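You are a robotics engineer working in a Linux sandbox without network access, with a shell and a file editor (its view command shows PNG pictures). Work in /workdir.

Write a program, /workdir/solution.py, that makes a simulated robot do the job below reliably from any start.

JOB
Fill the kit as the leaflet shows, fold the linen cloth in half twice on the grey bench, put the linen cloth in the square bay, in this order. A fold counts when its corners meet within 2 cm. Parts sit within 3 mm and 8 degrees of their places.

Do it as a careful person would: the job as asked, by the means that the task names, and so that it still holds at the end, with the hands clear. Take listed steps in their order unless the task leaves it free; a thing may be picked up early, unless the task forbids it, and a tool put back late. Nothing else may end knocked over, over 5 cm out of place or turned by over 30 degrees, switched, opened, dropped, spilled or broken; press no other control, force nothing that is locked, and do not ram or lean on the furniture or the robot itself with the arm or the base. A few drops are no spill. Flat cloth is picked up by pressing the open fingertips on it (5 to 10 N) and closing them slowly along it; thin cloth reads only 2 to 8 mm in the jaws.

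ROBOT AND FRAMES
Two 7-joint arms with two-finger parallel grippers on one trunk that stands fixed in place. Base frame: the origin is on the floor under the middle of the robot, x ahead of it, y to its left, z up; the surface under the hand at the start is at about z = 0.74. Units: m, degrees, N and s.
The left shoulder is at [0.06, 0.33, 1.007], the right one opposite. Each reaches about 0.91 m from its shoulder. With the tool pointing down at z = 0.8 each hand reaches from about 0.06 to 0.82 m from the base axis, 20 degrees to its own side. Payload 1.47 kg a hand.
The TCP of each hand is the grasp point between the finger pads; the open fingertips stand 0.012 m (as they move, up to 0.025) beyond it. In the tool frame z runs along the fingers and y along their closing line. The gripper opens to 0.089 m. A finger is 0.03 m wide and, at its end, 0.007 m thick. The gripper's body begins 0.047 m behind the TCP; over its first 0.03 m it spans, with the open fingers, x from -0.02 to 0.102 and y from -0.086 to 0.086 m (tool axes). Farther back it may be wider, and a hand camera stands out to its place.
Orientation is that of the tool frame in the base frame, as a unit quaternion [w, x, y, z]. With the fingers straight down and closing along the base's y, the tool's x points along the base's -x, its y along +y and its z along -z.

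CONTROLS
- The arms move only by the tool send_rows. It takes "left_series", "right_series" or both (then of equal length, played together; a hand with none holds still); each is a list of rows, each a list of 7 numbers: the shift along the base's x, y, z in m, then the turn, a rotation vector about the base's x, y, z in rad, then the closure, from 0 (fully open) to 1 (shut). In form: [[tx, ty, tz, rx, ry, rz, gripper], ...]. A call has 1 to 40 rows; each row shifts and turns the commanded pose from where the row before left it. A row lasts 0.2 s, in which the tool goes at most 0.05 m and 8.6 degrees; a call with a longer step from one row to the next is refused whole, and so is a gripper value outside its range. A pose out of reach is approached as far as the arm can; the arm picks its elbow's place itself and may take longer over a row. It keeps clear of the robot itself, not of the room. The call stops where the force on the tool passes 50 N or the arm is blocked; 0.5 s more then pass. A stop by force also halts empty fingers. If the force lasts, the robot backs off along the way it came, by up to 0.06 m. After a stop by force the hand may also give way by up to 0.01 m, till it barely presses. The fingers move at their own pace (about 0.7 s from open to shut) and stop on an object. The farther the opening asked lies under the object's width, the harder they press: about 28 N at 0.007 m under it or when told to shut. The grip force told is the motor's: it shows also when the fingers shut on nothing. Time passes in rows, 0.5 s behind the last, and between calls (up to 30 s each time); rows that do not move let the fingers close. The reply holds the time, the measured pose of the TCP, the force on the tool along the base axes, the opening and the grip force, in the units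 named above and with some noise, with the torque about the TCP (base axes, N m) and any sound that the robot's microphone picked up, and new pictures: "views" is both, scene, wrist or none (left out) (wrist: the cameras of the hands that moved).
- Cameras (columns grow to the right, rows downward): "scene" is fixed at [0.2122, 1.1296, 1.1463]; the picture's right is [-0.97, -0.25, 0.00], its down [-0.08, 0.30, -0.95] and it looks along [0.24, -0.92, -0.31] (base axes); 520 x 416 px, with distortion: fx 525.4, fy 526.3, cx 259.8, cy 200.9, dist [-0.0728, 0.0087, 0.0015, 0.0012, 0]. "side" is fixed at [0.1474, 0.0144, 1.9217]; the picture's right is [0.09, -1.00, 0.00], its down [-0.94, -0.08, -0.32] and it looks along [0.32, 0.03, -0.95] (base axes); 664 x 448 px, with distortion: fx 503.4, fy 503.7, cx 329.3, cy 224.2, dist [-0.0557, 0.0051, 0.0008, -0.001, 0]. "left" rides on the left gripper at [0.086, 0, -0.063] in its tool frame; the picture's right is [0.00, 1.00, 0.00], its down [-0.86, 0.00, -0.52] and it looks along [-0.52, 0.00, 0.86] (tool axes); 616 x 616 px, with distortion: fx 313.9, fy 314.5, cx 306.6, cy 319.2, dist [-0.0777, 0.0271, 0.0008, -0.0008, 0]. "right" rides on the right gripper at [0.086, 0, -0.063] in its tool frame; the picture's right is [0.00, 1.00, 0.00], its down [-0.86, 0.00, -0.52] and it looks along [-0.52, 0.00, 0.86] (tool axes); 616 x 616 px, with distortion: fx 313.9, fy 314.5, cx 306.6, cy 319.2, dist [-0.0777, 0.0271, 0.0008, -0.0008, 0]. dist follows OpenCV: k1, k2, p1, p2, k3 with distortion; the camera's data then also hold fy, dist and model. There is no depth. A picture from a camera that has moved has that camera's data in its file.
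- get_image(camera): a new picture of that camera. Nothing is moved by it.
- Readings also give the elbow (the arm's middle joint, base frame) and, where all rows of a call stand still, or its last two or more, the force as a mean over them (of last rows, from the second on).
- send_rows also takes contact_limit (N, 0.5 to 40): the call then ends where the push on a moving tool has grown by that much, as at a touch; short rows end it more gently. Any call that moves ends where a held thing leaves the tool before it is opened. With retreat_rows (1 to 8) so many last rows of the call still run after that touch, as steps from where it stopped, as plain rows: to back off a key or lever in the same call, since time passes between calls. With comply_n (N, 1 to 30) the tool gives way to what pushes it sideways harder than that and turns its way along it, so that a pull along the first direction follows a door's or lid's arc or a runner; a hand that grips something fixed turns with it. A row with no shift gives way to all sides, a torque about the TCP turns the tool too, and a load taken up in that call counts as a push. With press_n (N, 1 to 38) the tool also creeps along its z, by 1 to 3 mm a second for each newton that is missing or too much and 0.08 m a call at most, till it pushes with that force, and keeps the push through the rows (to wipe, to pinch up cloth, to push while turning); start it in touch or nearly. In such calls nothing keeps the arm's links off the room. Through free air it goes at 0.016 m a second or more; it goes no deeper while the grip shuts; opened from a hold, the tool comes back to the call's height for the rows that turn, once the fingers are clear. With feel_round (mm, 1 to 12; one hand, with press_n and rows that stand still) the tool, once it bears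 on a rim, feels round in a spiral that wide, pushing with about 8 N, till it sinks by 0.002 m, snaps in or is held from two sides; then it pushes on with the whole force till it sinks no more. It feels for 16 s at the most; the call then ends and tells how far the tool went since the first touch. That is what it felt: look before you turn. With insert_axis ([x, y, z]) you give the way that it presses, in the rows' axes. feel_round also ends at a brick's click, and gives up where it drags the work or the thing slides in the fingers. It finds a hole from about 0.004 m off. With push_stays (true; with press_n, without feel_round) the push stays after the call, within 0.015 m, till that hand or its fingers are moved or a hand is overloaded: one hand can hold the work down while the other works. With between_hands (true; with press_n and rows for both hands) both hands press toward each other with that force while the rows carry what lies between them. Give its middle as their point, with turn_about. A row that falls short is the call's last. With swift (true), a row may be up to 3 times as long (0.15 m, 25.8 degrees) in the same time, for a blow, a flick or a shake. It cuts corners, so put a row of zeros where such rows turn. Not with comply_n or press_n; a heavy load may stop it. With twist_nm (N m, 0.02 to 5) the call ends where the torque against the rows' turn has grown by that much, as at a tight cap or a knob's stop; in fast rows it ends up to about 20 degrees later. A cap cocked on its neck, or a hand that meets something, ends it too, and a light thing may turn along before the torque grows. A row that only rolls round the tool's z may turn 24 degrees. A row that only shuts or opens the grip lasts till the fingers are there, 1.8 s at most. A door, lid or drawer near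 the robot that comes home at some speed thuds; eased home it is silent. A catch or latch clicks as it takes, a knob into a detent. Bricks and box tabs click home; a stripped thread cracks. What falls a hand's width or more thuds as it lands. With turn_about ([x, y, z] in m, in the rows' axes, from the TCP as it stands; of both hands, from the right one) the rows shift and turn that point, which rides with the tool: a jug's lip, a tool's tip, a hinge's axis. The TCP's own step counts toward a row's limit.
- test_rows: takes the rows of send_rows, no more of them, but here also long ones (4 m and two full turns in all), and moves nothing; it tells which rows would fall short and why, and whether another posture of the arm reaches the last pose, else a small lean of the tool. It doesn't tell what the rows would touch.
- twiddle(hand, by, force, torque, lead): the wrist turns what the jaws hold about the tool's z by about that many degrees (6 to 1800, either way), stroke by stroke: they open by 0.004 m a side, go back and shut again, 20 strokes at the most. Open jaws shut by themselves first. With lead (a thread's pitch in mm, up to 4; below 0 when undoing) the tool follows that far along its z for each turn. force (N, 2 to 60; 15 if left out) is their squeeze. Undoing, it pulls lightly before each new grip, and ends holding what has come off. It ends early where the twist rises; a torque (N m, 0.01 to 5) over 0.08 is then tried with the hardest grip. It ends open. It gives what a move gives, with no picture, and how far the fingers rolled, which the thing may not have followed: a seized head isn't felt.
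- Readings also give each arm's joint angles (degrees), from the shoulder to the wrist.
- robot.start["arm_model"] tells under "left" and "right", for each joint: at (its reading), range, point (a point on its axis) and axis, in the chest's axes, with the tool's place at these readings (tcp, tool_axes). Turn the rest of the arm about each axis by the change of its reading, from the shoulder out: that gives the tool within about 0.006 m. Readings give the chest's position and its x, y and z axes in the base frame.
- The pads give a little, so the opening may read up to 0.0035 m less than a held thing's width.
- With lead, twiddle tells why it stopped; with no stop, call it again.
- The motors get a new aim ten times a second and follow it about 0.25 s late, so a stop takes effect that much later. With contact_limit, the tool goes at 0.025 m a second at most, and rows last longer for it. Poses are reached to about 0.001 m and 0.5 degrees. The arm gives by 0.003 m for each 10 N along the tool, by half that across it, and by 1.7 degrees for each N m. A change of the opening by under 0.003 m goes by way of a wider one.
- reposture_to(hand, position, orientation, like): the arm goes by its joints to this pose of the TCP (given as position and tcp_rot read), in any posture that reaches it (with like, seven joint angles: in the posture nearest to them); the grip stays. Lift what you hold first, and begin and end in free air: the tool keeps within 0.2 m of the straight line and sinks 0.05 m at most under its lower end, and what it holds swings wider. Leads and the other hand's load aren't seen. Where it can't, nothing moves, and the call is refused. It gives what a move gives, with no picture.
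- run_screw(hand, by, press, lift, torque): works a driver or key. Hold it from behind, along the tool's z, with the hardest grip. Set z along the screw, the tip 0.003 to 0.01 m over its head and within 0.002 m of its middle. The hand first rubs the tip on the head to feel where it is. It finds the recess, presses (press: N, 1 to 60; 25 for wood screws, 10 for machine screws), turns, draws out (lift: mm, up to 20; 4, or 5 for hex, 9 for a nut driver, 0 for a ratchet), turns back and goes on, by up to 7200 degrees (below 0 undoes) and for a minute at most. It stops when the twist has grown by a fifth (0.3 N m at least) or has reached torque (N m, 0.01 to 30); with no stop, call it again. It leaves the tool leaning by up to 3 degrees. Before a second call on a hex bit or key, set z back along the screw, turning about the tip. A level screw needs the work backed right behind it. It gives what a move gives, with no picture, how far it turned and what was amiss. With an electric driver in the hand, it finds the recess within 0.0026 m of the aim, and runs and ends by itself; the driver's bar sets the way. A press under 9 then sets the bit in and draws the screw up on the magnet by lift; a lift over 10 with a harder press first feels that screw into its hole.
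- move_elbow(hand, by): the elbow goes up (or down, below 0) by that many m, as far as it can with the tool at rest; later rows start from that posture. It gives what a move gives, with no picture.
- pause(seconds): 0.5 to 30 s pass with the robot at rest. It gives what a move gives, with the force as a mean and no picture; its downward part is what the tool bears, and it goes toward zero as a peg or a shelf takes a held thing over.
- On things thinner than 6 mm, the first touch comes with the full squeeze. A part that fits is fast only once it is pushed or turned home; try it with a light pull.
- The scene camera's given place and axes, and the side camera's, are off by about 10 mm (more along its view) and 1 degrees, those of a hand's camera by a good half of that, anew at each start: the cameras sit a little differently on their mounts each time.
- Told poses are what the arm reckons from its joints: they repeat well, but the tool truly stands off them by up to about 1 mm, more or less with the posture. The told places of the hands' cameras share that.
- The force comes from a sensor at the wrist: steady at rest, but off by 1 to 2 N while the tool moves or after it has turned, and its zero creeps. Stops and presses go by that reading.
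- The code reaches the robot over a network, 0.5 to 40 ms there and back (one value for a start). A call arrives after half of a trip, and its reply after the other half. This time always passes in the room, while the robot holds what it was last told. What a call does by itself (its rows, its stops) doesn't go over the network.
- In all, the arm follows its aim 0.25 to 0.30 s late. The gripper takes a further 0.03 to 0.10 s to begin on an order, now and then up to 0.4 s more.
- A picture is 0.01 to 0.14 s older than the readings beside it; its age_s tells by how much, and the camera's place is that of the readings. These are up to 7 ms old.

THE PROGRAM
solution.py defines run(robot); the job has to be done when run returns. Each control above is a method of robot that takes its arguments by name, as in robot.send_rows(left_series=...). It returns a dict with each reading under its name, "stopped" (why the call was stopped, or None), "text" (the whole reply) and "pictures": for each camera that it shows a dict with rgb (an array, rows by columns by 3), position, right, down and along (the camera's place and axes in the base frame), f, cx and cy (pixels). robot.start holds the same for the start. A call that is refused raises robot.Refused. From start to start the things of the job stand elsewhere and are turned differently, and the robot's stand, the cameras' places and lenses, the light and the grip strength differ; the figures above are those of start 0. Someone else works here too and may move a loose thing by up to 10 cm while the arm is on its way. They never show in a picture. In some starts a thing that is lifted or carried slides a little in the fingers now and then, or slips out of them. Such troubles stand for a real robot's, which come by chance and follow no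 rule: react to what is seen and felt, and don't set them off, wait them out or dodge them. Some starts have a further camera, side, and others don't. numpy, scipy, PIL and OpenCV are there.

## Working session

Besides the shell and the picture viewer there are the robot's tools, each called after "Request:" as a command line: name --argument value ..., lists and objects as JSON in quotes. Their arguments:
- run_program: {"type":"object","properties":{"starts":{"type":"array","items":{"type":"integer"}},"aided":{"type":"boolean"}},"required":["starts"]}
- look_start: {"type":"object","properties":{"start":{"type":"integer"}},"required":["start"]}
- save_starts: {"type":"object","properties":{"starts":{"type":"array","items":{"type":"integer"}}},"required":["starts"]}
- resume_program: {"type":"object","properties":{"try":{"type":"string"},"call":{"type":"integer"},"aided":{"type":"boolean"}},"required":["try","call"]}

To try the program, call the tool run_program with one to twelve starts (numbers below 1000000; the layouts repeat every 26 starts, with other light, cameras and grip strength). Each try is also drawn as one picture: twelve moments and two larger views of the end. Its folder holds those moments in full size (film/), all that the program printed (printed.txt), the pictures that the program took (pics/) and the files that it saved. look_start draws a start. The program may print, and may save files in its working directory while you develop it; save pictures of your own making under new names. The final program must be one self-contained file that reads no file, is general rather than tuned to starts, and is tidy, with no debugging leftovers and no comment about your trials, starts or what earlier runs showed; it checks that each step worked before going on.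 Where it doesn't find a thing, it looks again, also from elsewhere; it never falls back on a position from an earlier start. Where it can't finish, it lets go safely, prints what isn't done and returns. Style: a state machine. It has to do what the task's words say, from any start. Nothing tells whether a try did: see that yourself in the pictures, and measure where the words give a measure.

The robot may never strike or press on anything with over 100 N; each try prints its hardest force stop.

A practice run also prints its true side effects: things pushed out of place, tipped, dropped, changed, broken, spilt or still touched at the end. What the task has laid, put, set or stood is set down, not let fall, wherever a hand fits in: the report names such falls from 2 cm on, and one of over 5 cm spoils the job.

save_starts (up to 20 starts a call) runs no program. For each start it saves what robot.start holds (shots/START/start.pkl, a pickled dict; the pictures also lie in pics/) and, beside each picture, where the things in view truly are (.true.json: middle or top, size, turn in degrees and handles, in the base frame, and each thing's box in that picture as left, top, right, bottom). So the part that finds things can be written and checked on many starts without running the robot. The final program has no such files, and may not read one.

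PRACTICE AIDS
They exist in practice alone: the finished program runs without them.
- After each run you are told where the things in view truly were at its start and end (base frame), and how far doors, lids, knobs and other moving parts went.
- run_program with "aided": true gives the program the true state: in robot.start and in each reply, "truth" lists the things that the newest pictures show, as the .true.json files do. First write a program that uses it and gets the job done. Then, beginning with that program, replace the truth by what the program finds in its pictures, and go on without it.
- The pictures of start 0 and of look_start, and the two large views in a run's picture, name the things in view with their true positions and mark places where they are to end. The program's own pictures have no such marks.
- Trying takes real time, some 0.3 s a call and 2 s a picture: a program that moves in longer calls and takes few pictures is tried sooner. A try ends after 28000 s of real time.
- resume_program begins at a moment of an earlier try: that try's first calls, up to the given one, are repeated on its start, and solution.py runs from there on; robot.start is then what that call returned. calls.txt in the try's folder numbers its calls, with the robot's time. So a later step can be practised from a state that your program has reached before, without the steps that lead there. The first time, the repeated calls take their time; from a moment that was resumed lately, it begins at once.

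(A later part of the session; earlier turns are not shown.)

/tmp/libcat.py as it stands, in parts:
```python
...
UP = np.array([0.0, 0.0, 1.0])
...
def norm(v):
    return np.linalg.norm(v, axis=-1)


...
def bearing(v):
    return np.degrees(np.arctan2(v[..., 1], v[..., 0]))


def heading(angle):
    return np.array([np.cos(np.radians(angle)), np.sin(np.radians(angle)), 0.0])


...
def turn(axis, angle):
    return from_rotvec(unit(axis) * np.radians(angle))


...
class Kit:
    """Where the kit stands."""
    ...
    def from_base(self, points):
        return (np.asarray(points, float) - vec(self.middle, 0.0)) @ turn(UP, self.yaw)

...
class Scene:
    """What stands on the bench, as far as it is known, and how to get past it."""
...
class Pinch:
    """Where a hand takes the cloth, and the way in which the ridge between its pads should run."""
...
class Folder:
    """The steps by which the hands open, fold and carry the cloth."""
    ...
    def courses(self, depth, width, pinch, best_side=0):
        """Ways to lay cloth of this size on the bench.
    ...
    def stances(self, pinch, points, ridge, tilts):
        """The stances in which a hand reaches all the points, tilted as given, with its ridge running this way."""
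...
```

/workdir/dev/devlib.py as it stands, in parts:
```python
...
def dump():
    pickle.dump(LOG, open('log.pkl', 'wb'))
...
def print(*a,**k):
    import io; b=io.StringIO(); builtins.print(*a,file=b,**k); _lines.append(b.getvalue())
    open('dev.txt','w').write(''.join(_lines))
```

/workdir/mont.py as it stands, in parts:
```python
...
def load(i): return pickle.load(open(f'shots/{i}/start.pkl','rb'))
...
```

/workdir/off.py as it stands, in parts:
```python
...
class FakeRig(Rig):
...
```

View /workdir/v/a.png

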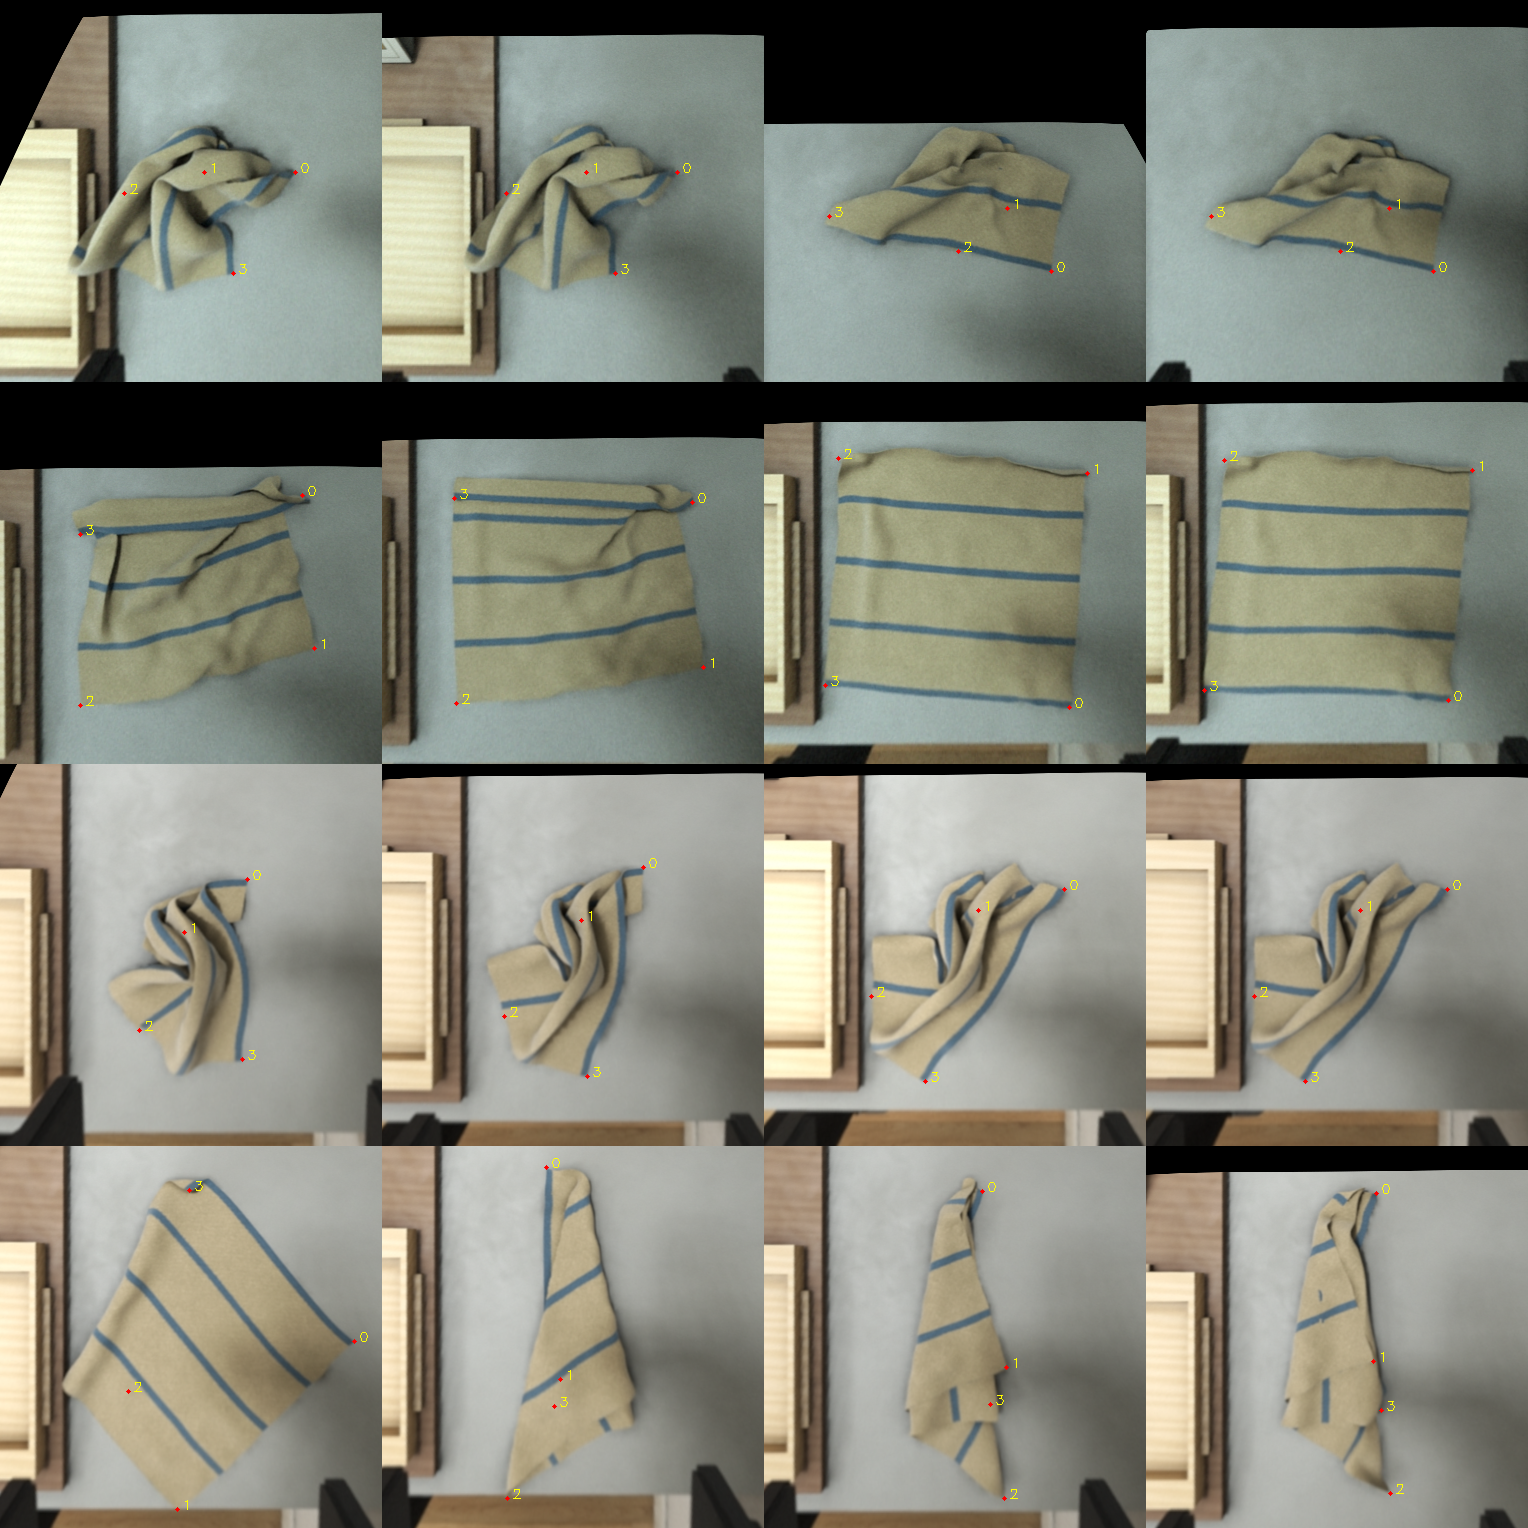

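```bash
cd /workdir && cat > /tmp/a.py <<'E'
from off import *
import json
K={}
for s in range(26):
    for f in glob.glob(f'shots/{s}/**/*.true.json',recursive=True):
        T=json.load(open(f)); T=T if isinstance(T,list) else T.get('things',T)
        for t in T:
            if t['name'] in('class kit','linen cloth'): K.setdefault(s,{})[t['name']]=t
pickle.dump(K,open('/workdir/layouts.pkl','wb'))
st=pickle.load(open('shots/0/start.pkl','rb')); rig=FakeRig(st)
for s in sorted(K,key=lambda s:norm(np.array(K[s]['class kit']['centre'][:2])+(0.1,-0.25)-rig.left.shoulder[:2])):
    kit=Kit(np.array(K[s]['class kit']['centre'][:2]),0.0); F=Folder(rig,Scene(rig,kit)); p=Pinch(rig.left,None,0,0.035,0.03,45.0)
    ok=[]
    for c in F.courses(0.27,0.27,p):
        tilts=np.array([turn(np.cross(c.back,UP),t) for t in c.tilts])
        S=list(F.stances(p,c.path-0.115*heading(c.ridge),c.ridge,tilts))
        if S: b=min(S,key=lambda s:s.cost); ok.append((round(c.cost+b.cost,1),round(bearing(c.back)),len(c.path),b.attitude.tolist(),len(S)))
    C=kit.from_base(np.array(K[s]['linen cloth']['own_corners']))[:,:2] if 'linen cloth' in K[s] else np.zeros((4,2))
    print(s,kit.middle.round(2),'c3',C[3].round(2),'c0',C[0].round(2),len(ok),sorted(ok)[:1],sorted(o for o in ok if abs(o[1])<90)[:1])
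E
./py /tmp/a.py
```

```text
5 [0.46 0.18] c3 [-0.1  -0.42] c0 [ 0.09 -0.48] 63 [(np.float64(0.0), -180, 6, [0, 0, 0], 49)] [(np.float64(0.6), 0, 9, [0, 0, -15], 36)]
2 [0.36 0.08] c3 [-0.04 -0.32] c0 [ 0.11 -0.48] 41 [(np.float64(0.6), 0, 9, [180, 0, 0], 38)] [(np.float64(0.6), 0, 9, [180, 0, 0], 38)]
23 [0.36 0.08] c3 [-0.08 -0.33] c0 [ 0.07 -0.48] 41 [(np.float64(0.6), 0, 9, [180, 0, 0], 38)] [(np.float64(0.6), 0, 9, [180, 0, 0], 38)]
1 [0.46 0.13] c3 [-0.1  -0.41] c0 [ 0.07 -0.46] 62 [(np.float64(0.1), -180, 6, [0, 0, -15], 41)] [(np.float64(0.8), 0, 9, [180, 15, 15], 17)]
12 [0.46 0.13] c3 [-0.07 -0.41] c0 [ 0.1  -0.48] 62 [(np.float64(0.1), -180, 6, [0, 0, -15], 41)] [(np.float64(0.8), 0, 9, [180, 15, 15], 17)]
19 [0.46 0.13] c3 [-0.12 -0.35] c0 [ 0.08 -0.41] 62 [(np.float64(0.1), -180, 6, [0, 0, -15], 41)] [(np.float64(0.8), 0, 9, [180, 15, 15], 17)]
15 [0.41 0.08] c3 [-0.01 -0.48] c0 [ 0.19 -0.45] 52 [(np.float64(0.1), -180, 6, [0, 0, -15], 38)] [(np.float64(0.7), 0, 9, [0, 0, -15], 17)]
13 [0.51 0.18] c3 [-0.13 -0.43] c0 [ 0.06 -0.46] 67 [(np.float64(0.1), -180, 6, [0, 0, -15], 37)] [(np.float64(1.2), 0, 9, [180, 15, 30], 12)]
10 [0.46 0.08] c3 [-0.09 -0.45] c0 [ 0.08 -0.5 ] 61 [(np.float64(0.3), -180, 6, [180, 15, 15], 17)] [(np.float64(1.2), 0, 9, [180, 15, 30], 8)]
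14 [0.46 0.08] c3 [-0.09 -0.28] c0 [ 0.04 -0.43] 61 [(np.float64(0.3), -180, 6, [180, 15, 15], 17)] [(np.float64(1.2), 0, 9, [180, 15, 30], 8)]
21 [0.46 0.08] c3 [-0.06 -0.34] c0 [ 0.13 -0.4 ] 61 [(np.float64(0.3), -180, 6, [180, 15, 15], 17)] [(np.float64(1.2), 0, 9, [180, 15, 30], 8)]
7 [0.51 0.13] c3 [-0.06 -0.44] c0 [ 0.14 -0.46] 65 [(np.float64(0.4), -180, 6, [0, 15, -15], 16)] [(np.float64(1.6), 0, 9, [180, 15, 30], 7)]
0 [0.51 0.08] c3 [-0.05 -0.44] c0 [ 0.13 -0.5 ] 61 [(np.float64(0.7), -180, 6, [180, 15, 30], 8)] [(np.float64(2.1), 24, 9, [180, 0, 30], 10)]
4 [0.51 0.08] c3 [ 0.02 -0.3 ] c0 [ 0.13 -0.48] 61 [(np.float64(0.7), -180, 6, [180, 15, 30], 8)] [(np.float64(2.1), 24, 9, [180, 0, 30], 10)]
11 [0.51 0.08] c3 [-0.1  -0.42] c0 [ 0.1  -0.47] 61 [(np.float64(0.7), -180, 6, [180, 15, 30], 8)] [(np.float64(2.1), 24, 9, [180, 0, 30], 10)]
25 [0.51 0.08] c3 [-0.06 -0.41] c0 [ 0.15 -0.45] 61 [(np.float64(0.7), -180, 6, [180, 15, 30], 8)] [(np.float64(2.1), 24, 9, [180, 0, 30], 10)]
8 [0.46 0.03] c3 [-0.11 -0.4 ] c0 [ 0.08 -0.41] 57 [(np.float64(0.6), -180, 6, [180, 0, 30], 9)] [(np.float64(1.9), 12, 9, [180, 15, 30], 8)]
18 [0.46 0.03] c3 [-0.02 -0.35] c0 [ 0.14 -0.49] 57 [(np.float64(0.6), -180, 6, [180, 0, 30], 9)] [(np.float64(1.9), 12, 9, [180, 15, 30], 8)]
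17 [0.56 0.13] c3 [-0.13 -0.33] c0 [ 0.03 -0.46] 54 [(np.float64(0.8), -180, 6, [180, 15, 30], 7)] [(np.float64(2.3), 24, 9, [180, 15, 30], 9)]
3 [ 0.41 -0.02] c3 [-0.09 -0.31] c0 [ 0.04 -0.47] 47 [(np.float64(0.6), -180, 6, [180, 0, 30], 10)] [(np.float64(1.8), 0, 9, [180, 15, 42], 6)]
6 [0.51 0.03] c3 [-0.04 -0.33] c0 [ 0.07 -0.4 ] 44 [(np.float64(1.2), -180, 6, [180, 15, 42], 7)] [(np.float64(2.6), 24, 9, [180, 0, 42], 7)]
24 [0.51 0.03] c3 [-0.05 -0.39] c0 [ 0.14 -0.43] 44 [(np.float64(1.2), -180, 6, [180, 15, 42], 7)] [(np.float64(2.6), 24, 9, [180, 0, 42], 7)]
20 [0.56 0.08] c3 [-0.14 -0.3 ] c0 [-0.01 -0.45] 43 [(np.float64(1.3), -180, 6, [180, 15, 42], 5)] [(np.float64(2.7), 36, 9, [180, 0, 30], 11)]
9 [0.56 0.03] c3 [-0.09 -0.45] c0 [ 0.04 -0.53] 22 [(np.float64(2.1), -180, 6, [180, 30, 42], 2)] [(np.float64(3.1), 36, 9, [180, 0, 42], 4)]
16 [ 0.51 -0.02] c3 [-0.01 -0.29] c0 [ 0.08 -0.46] 24 [(np.float64(1.9), -180, 6, [180, 30, 42], 3)] [(np.float64(3.1), 36, 9, [180, 0, 42], 3)]
22 [ 0.51 -0.07] c3 [-0.09 -0.39] c0 [ 0.1 -0.4] 0 [] []
```

```bash
cd /workdir && wc -l src/*.py dev/*.py && cat src/a_base.py src/b_motion.py
```

```text
    87 src/a_base.py
   268 src/b_motion.py
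   107 src/c_camera.py
   231 src/d_kit.py
   241 src/e_parts.py
   158 src/f_plan.py
   174 src/g_filler.py
   205 src/h_cloth.py
   440 src/i_folder.py
   219 src/z_job.py
     2 dev/arm.py
    57 dev/cl0.py
    17 dev/cl1.py
    38 dev/devlib.py
    26 dev/e1.py
    14 dev/e10.py
    27 dev/e2.py
    16 dev/e3.py
    30 dev/e4.py
    15 dev/e5.py
    15 dev/e6.py
    28 dev/e7.py
    22 dev/e8.py
    18 dev/e9.py
    16 dev/f1.py
    19 dev/f2.py
    45 dev/g0.py
    10 dev/g1.py
     7 dev/g2.py
    12 dev/g3.py
    17 dev/g4.py
    12 dev/g5.py
     8 dev/g6.py
    15 dev/g7.py
    14 dev/g8.py
    10 dev/g9.py
    23 dev/h0.py
   135 dev/i0.py
    14 dev/i1.py
     4 dev/i2.py
    16 dev/j0.py
    11 dev/j1.py
    40 dev/j2.py
    43 dev/k1.py
    39 dev/k2.py
    93 dev/k3.py
    26 dev/kin.py
    49 dev/lib0.py
    74 dev/m0.py
     8 dev/m1.py
    23 dev/n1.py
    24 dev/r0.py
    46 dev/r1.py
    35 dev/s1.py
    20 dev/s2.py
    24 dev/t_col.py
    35 dev/t_parts.py
    26 dev/t_plan.py
  3448 total
"""Fill the class kit, fold the linen cloth twice and lay it in the square bay.

The job runs as a state machine (class Job, at the end).  Everything is found
with the two hand cameras, which are first calibrated on the kit's pockets.
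Lengths are in metres and angles in degrees unless a name says otherwise.
"""
import itertools
from collections import Counter
from dataclasses import dataclass, replace
from enum import Enum, auto
from functools import cached_property, lru_cache

import cv2
import numpy as np
from scipy import ndimage
from scipy.optimize import least_squares
from scipy.spatial.transform import Rotation


class Trouble(Exception):
    """A step did not work; the state machine decides what follows."""


# --------------------------------------------------------------------------
# Geometry
# --------------------------------------------------------------------------

UP = np.array([0.0, 0.0, 1.0])
TOOL_DOWN = np.diag([-1.0, 1.0, -1.0])


def vec(*parts):
    return np.hstack(parts).astype(float)


def norm(v):
    return np.linalg.norm(v, axis=-1)


def unit(v):
    v = np.asarray(v, float)
    return v / np.maximum(norm(v), 1e-12)[..., None]


def wrap(angle):
    return (angle + 180.0) % 360.0 - 180.0


def bearing(v):
    return np.degrees(np.arctan2(v[..., 1], v[..., 0]))


def heading(angle):
    return np.array([np.cos(np.radians(angle)), np.sin(np.radians(angle)), 0.0])


def angle_between(a, b):
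    return np.degrees(np.arccos(np.clip(unit(a) @ unit(b), -1.0, 1.0)))


def turn(axis, angle):
    return from_rotvec(unit(axis) * np.radians(angle))


def from_rotvec(v):
    return cv2.Rodrigues(np.asarray(v, float))[0]


def to_rotvec(matrix):
    return Rotation.from_matrix(matrix).as_rotvec()


def swing(a, b):
    """Rotation vector of the least turn that takes direction a to direction b."""
    return unit(np.cross(a, b)) * np.radians(angle_between(a, b))


def tool_frame(yaw, lean=0.0):
    """Fingers down with the camera toward -heading(yaw); lean tips them under the camera."""
    return turn(UP, yaw) @ turn([0, 1, 0], lean) @ TOOL_DOWN


def yaw_and_swing(frame):
    tip = swing(-UP, frame[:, 2])
    return bearing(-(from_rotvec(-tip) @ frame)[:, 0]), tip


# --------------------------------------------------------------------------
# Arms
# --------------------------------------------------------------------------

FULL_OPENING = 0.0887
TIP_BEYOND_TCP = 0.025
WRIST_BEHIND_TCP = 0.247
WRIST_OFFSET = 0.076
WRIST_RANGE = (0.165, 0.640)
ROW_SHIFT = 0.04
ROW_TURN = 8.0
ROWS_PER_CALL = 40


def closure_for(opening):
    return float(np.clip(1.0 - opening / FULL_OPENING, 0.0, 1.0))


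def tip_beyond(opening):
    """The fingers swing: the wider they stand, the less they reach beyond the TCP."""
    return TIP_BEYOND_TCP - 9.3 * (opening / 2 - 0.007) ** 2


def gripper_boxes(opening):
    """The gripper as boxes in the tool frame, each as its low and its high corner."""
    half, tip = opening / 2, tip_beyond(opening)
    finger = [((-0.0155, half, tip - 0.010), (0.0155, half + 0.0075, tip)),
              ((-0.0160, half, tip - 0.050), (0.0160, half + 0.0135, tip - 0.010)),
              ((-0.0160, half, tip - 0.058), (0.0160, half + 0.0300, tip - 0.044)),
              ((-0.0160, half, tip - 0.100), (0.0160, half + 0.0500, tip - 0.056))]
    mirrored = [((low[0], -high[1], low[2]), (high[0], -low[1], high[2])) for low, high in finger]
    body = [((-0.024, -0.052, -0.080), (0.024, 0.052, -0.046)),
            ((-0.057, -0.052, -0.250), (0.060, 0.052, -0.078)),
            ((0.060, -0.026, -0.120), (0.106, 0.026, -0.060))]
    return np.array(finger + mirrored + body)


def gripper_points(position, frame, opening):
    boxes = gripper_boxes(opening)
    shares = np.array(list(itertools.product((0, 0.25, 0.5, 0.75, 1), (0, 0.5, 1), (0, 0.5, 1))))
    return position + (boxes[:, :1] + shares * (boxes[:, 1:] - boxes[:, :1])).reshape(-1, 3) @ frame.T


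class Chain:
    """An arm's joints, from the model that the robot tells at the start."""

    def __init__(self, model, chest):
        self.rest = vec(model["at"])
        self.points = np.array(model["point"]) + vec(chest)
        self.axes = unit(model["axis"])
        self.limits = np.array(model["range"]).T
        self.tcp, self.frame = vec(model["tcp"]) + vec(chest), np.array(model["tool_axes"]).T

    def pose(self, angles):
        """Place and frame of the tool, and point and axis of each joint."""
        frame, shift, points, axes = np.eye(3), np.zeros(3), [], []
        for point, axis, angle in zip(self.points, self.axes, angles - self.rest):
            points.append(frame @ point + shift)
            axes.append(frame @ axis)
            frame = frame @ turn(axis, angle)
            shift = points[-1] - frame @ point
        return frame @ self.tcp + shift, frame @ self.frame, np.array(points), np.array(axes)

    def solve(self, position, frame, angles, free=np.ones(7)):
        """Joint angles for a pose, found from the given ones; None if there are none."""
        for _ in range(60):
            at, turned, points, axes = self.pose(angles)
            error = vec(position - at, 0.3 * to_rotvec(frame @ turned.T))
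            if norm(error) < 1e-3:
                return angles
            jacobian = np.vstack([np.cross(axes, at - points).T, 0.3 * axes.T]) * free
            step = jacobian.T @ np.linalg.solve(jacobian @ jacobian.T + 1e-4 * np.eye(6), error)
            angles = np.clip(angles + np.degrees(step) * min(1.0, 0.3 / (abs(step).max() + 1e-9)), *self.limits)
        return None

    def elbow(self, angles):
        return self.pose(angles)[2][2]


@dataclass
class Way:
    """A waypoint; what is left out stays as it is."""
    position: np.ndarray = None
    frame: np.ndarray = None
    closure: float = None
    step: float = ROW_SHIFT
    rows: int = 1


class Hand:
    """One arm with its gripper and camera; keeps track of the commanded pose."""

    def __init__(self, rig, side):
        self.rig, self.side = rig, side
        model = rig.state["arm_model"][side]
        self.chain = Chain(model, rig.state["chest position"])
        self.shoulder = self.chain.points[0]
        self.mirror = np.sign(self.chain.axes[0, 2])
        self.closure = closure_for(self.opening)
        self.mount_error, self.colour_cast = np.zeros(6), np.zeros(2)
        self.resync()

    def reading(self, name):
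        return np.array(self.rig.state[f"{self.side}_{name}"], float)

    @property
    def opening(self):
        return float(self.reading("opening"))

    @property
    def force(self):
        return self.reading("contact_force")

    def measured(self):
        w, x, y, z = self.reading("tcp_rot")
        return self.reading("position"), Rotation.from_quat([x, y, z, w]).as_matrix()

    def resync(self):
        self.position, self.frame = self.measured()

    def azimuth(self, position, frame):
        return bearing(position - WRIST_BEHIND_TCP * frame[:, 2] - self.shoulder)

    def roll(self, position, frame):
        """How far a pose turns the last joint from the middle of its range."""
        return wrap(yaw_and_swing(frame)[0] - self.azimuth(position, frame) - 180.0)

    def reach_margin(self, position, frame):
        """Distance by which a pose lies inside the arm's range."""
        along = frame[:, 2]
        arm = position - WRIST_BEHIND_TCP * along - self.shoulder
        ahead = arm @ along
        span = np.hypot(ahead, norm(arm - ahead * along) - WRIST_OFFSET)
        return min(span - WRIST_RANGE[0], WRIST_RANGE[1] - span)

    def can_take(self, position, frame, margin=0.0):
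        return self.reach_margin(position, frame) > margin and abs(self.roll(position, frame)) < 160.0

    def within_reach(self, way, margin=0.02):
        """The waypoint, drawn in or out as far as the arm's range asks."""
        outward = heading(bearing(way.position - self.shoulder))
        for shift in sorted(np.arange(-0.3, 0.2, 0.01), key=abs):
            if self.reach_margin(way.position + shift * outward, way.frame) > margin:
                return replace(way, position=way.position + shift * outward)
        raise Trouble("a pose was out of reach")

    def legs(self, ways):
        """Start and end of each leg, with yaws unwound so that the last joint stays in range."""
        yaw, tip = yaw_and_swing(self.frame)
        middle = self.azimuth(self.position, self.frame) - 180.0
        guess = middle - self.mirror * self.reading("joint angles")[6]
        here = vec(self.position, guess + wrap(yaw - guess), tip, self.closure)
        frame, legs = self.frame, []
        for way in ways:
            there = here.copy()
            if way.position is not None:
                there[:3] = way.position
            if way.frame is not None:
                frame = way.frame
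                yaw, there[4:7] = yaw_and_swing(frame)
                middle += wrap(self.azimuth(there[:3], frame) - 180.0 - middle)
                there[3] = middle + wrap(yaw - middle)
            if way.closure is not None:
                there[7] = way.closure
            turned = abs(there[3] - here[3]) + np.degrees(norm(there[4:7] - here[4:7]))
            count = max(way.rows, norm(there[:3] - here[:3]) / way.step, turned / ROW_TURN)
            legs.append((here, there, int(np.ceil(count - 1e-6))))
            here = there
        return legs

    def rows(self, legs):
        """Rows for send_rows, each with the commanded pose it leads to."""
        position, frame, rows = self.position, self.frame, []
        for here, there, count in legs:
            for share in np.arange(1, count + 1) / count:
                at = here + (there - here) * share
                new_frame = from_rotvec(at[4:7]) @ tool_frame(at[3])
                row = vec(at[:3] - position, to_rotvec(new_frame @ frame.T), np.clip(at[7], 0.0, 1.0))
                position, frame = at[:3], new_frame
                rows.append((row.tolist(), position, frame))
        return rows

    def move(self, *ways, **options):
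        return self.rig.play({self: self.rows(self.legs(ways))}, **options)

    def easy_posture(self, position, frame):
        """Joint angles for a pose, with the elbow high and not outside the shoulder."""
        def awkwardness(angles):
            elbow = self.chain.elbow(angles) - self.shoulder
            return 4.0 * max(0.0, -self.mirror * elbow[1]) + abs(angles[2]) / 1000.0

        azimuth, roll = self.azimuth(position, frame), self.roll(position, frame)
        postures = []
        for twist in (0.0, -20.0, 20.0, -40.0, 40.0):
            guess = vec(self.mirror * azimuth - twist, 0, twist, 90, 0, 80, -self.mirror * roll)
            postures.append(self.chain.solve(position, frame, guess, free=vec(1, 1, 0, 1, 1, 1, 1)))
        return min((angles for angles in postures if angles is not None), key=awkwardness, default=None)

    def travel(self, way):
        """A long move through free air that ends in an easy posture."""
        angles = self.easy_posture(way.position, way.frame)
        if angles is None:
            raise Trouble("a pose was out of reach")
        x, y, z, w = Rotation.from_matrix(way.frame).as_quat()
        try:
            reply = self.rig.note(self.rig.robot.reposture_to(
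                hand=self.side, position=way.position.tolist(), orientation=[w, x, y, z], like=angles.tolist()))
        except self.rig.robot.Refused as refusal:
            raise Trouble(f"move refused: {refusal}") from None
        self.resync()
        if reply["stopped"]:
            raise Trouble(reply["stopped"])

    def feasible(self, *ways):
        rows = [row for row, _, _ in self.rows(self.legs(ways))][:ROWS_PER_CALL]
        reply = self.rig.robot.test_rows(**{f"{self.side}_series": rows})
        return "would fall short" not in reply["text"]

    def look(self):
        self.rig.wait(0.5)
        reply = self.rig.note(self.rig.robot.get_image(camera=self.side))
        return View(reply["pictures"][self.side], self)


class Rig:
    """The robot with its latest readings."""

    def __init__(self, robot):
        self.robot = robot
        self.state = dict(robot.start)
        self.left, self.right = Hand(self, "left"), Hand(self, "right")

    def note(self, reply):
        self.state.update(reply)
        return reply

    def wait(self, seconds):
        self.note(self.robot.pause(seconds=seconds))

    def together(self, ways, **options):
        """Move the hands so that each passes its waypoints at the same moments as the other."""
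        legs = {hand: hand.legs(own) for hand, own in ways.items()}
        counts = np.max([[leg[2] for leg in own] for own in legs.values()], 0)
        return self.play({hand: hand.rows([(*leg[:2], count) for leg, count in zip(own, counts)])
                          for hand, own in legs.items()}, **options)

    def play(self, plans, **options):
        """Send the rows.  True where a touch that was asked for ended the move."""
        for first in range(0, len(next(iter(plans.values()))), ROWS_PER_CALL):
            part = {hand: rows[first:first + ROWS_PER_CALL] for hand, rows in plans.items()}
            series = {f"{hand.side}_series": [row[0] for row in rows] for hand, rows in part.items()}
            try:
                reply = self.note(self.robot.send_rows(views="none", **series, **options))
            except self.robot.Refused as refusal:
                raise Trouble(f"move refused: {refusal}") from None
            short = "out of reach" in reply["text"]
            for hand, rows in part.items():
                row, hand.position, hand.frame = rows[-1]
                hand.closure = row[6]
                if reply["stopped"] or short or "press_n" in options:
                    hand.resync()
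            if reply["stopped"] and ("as much as was asked" in reply["stopped"] or "feel_round" in options):
                return True
            if reply["stopped"] or short:
                raise Trouble(reply["stopped"] or "a pose was out of reach")
        return False
```

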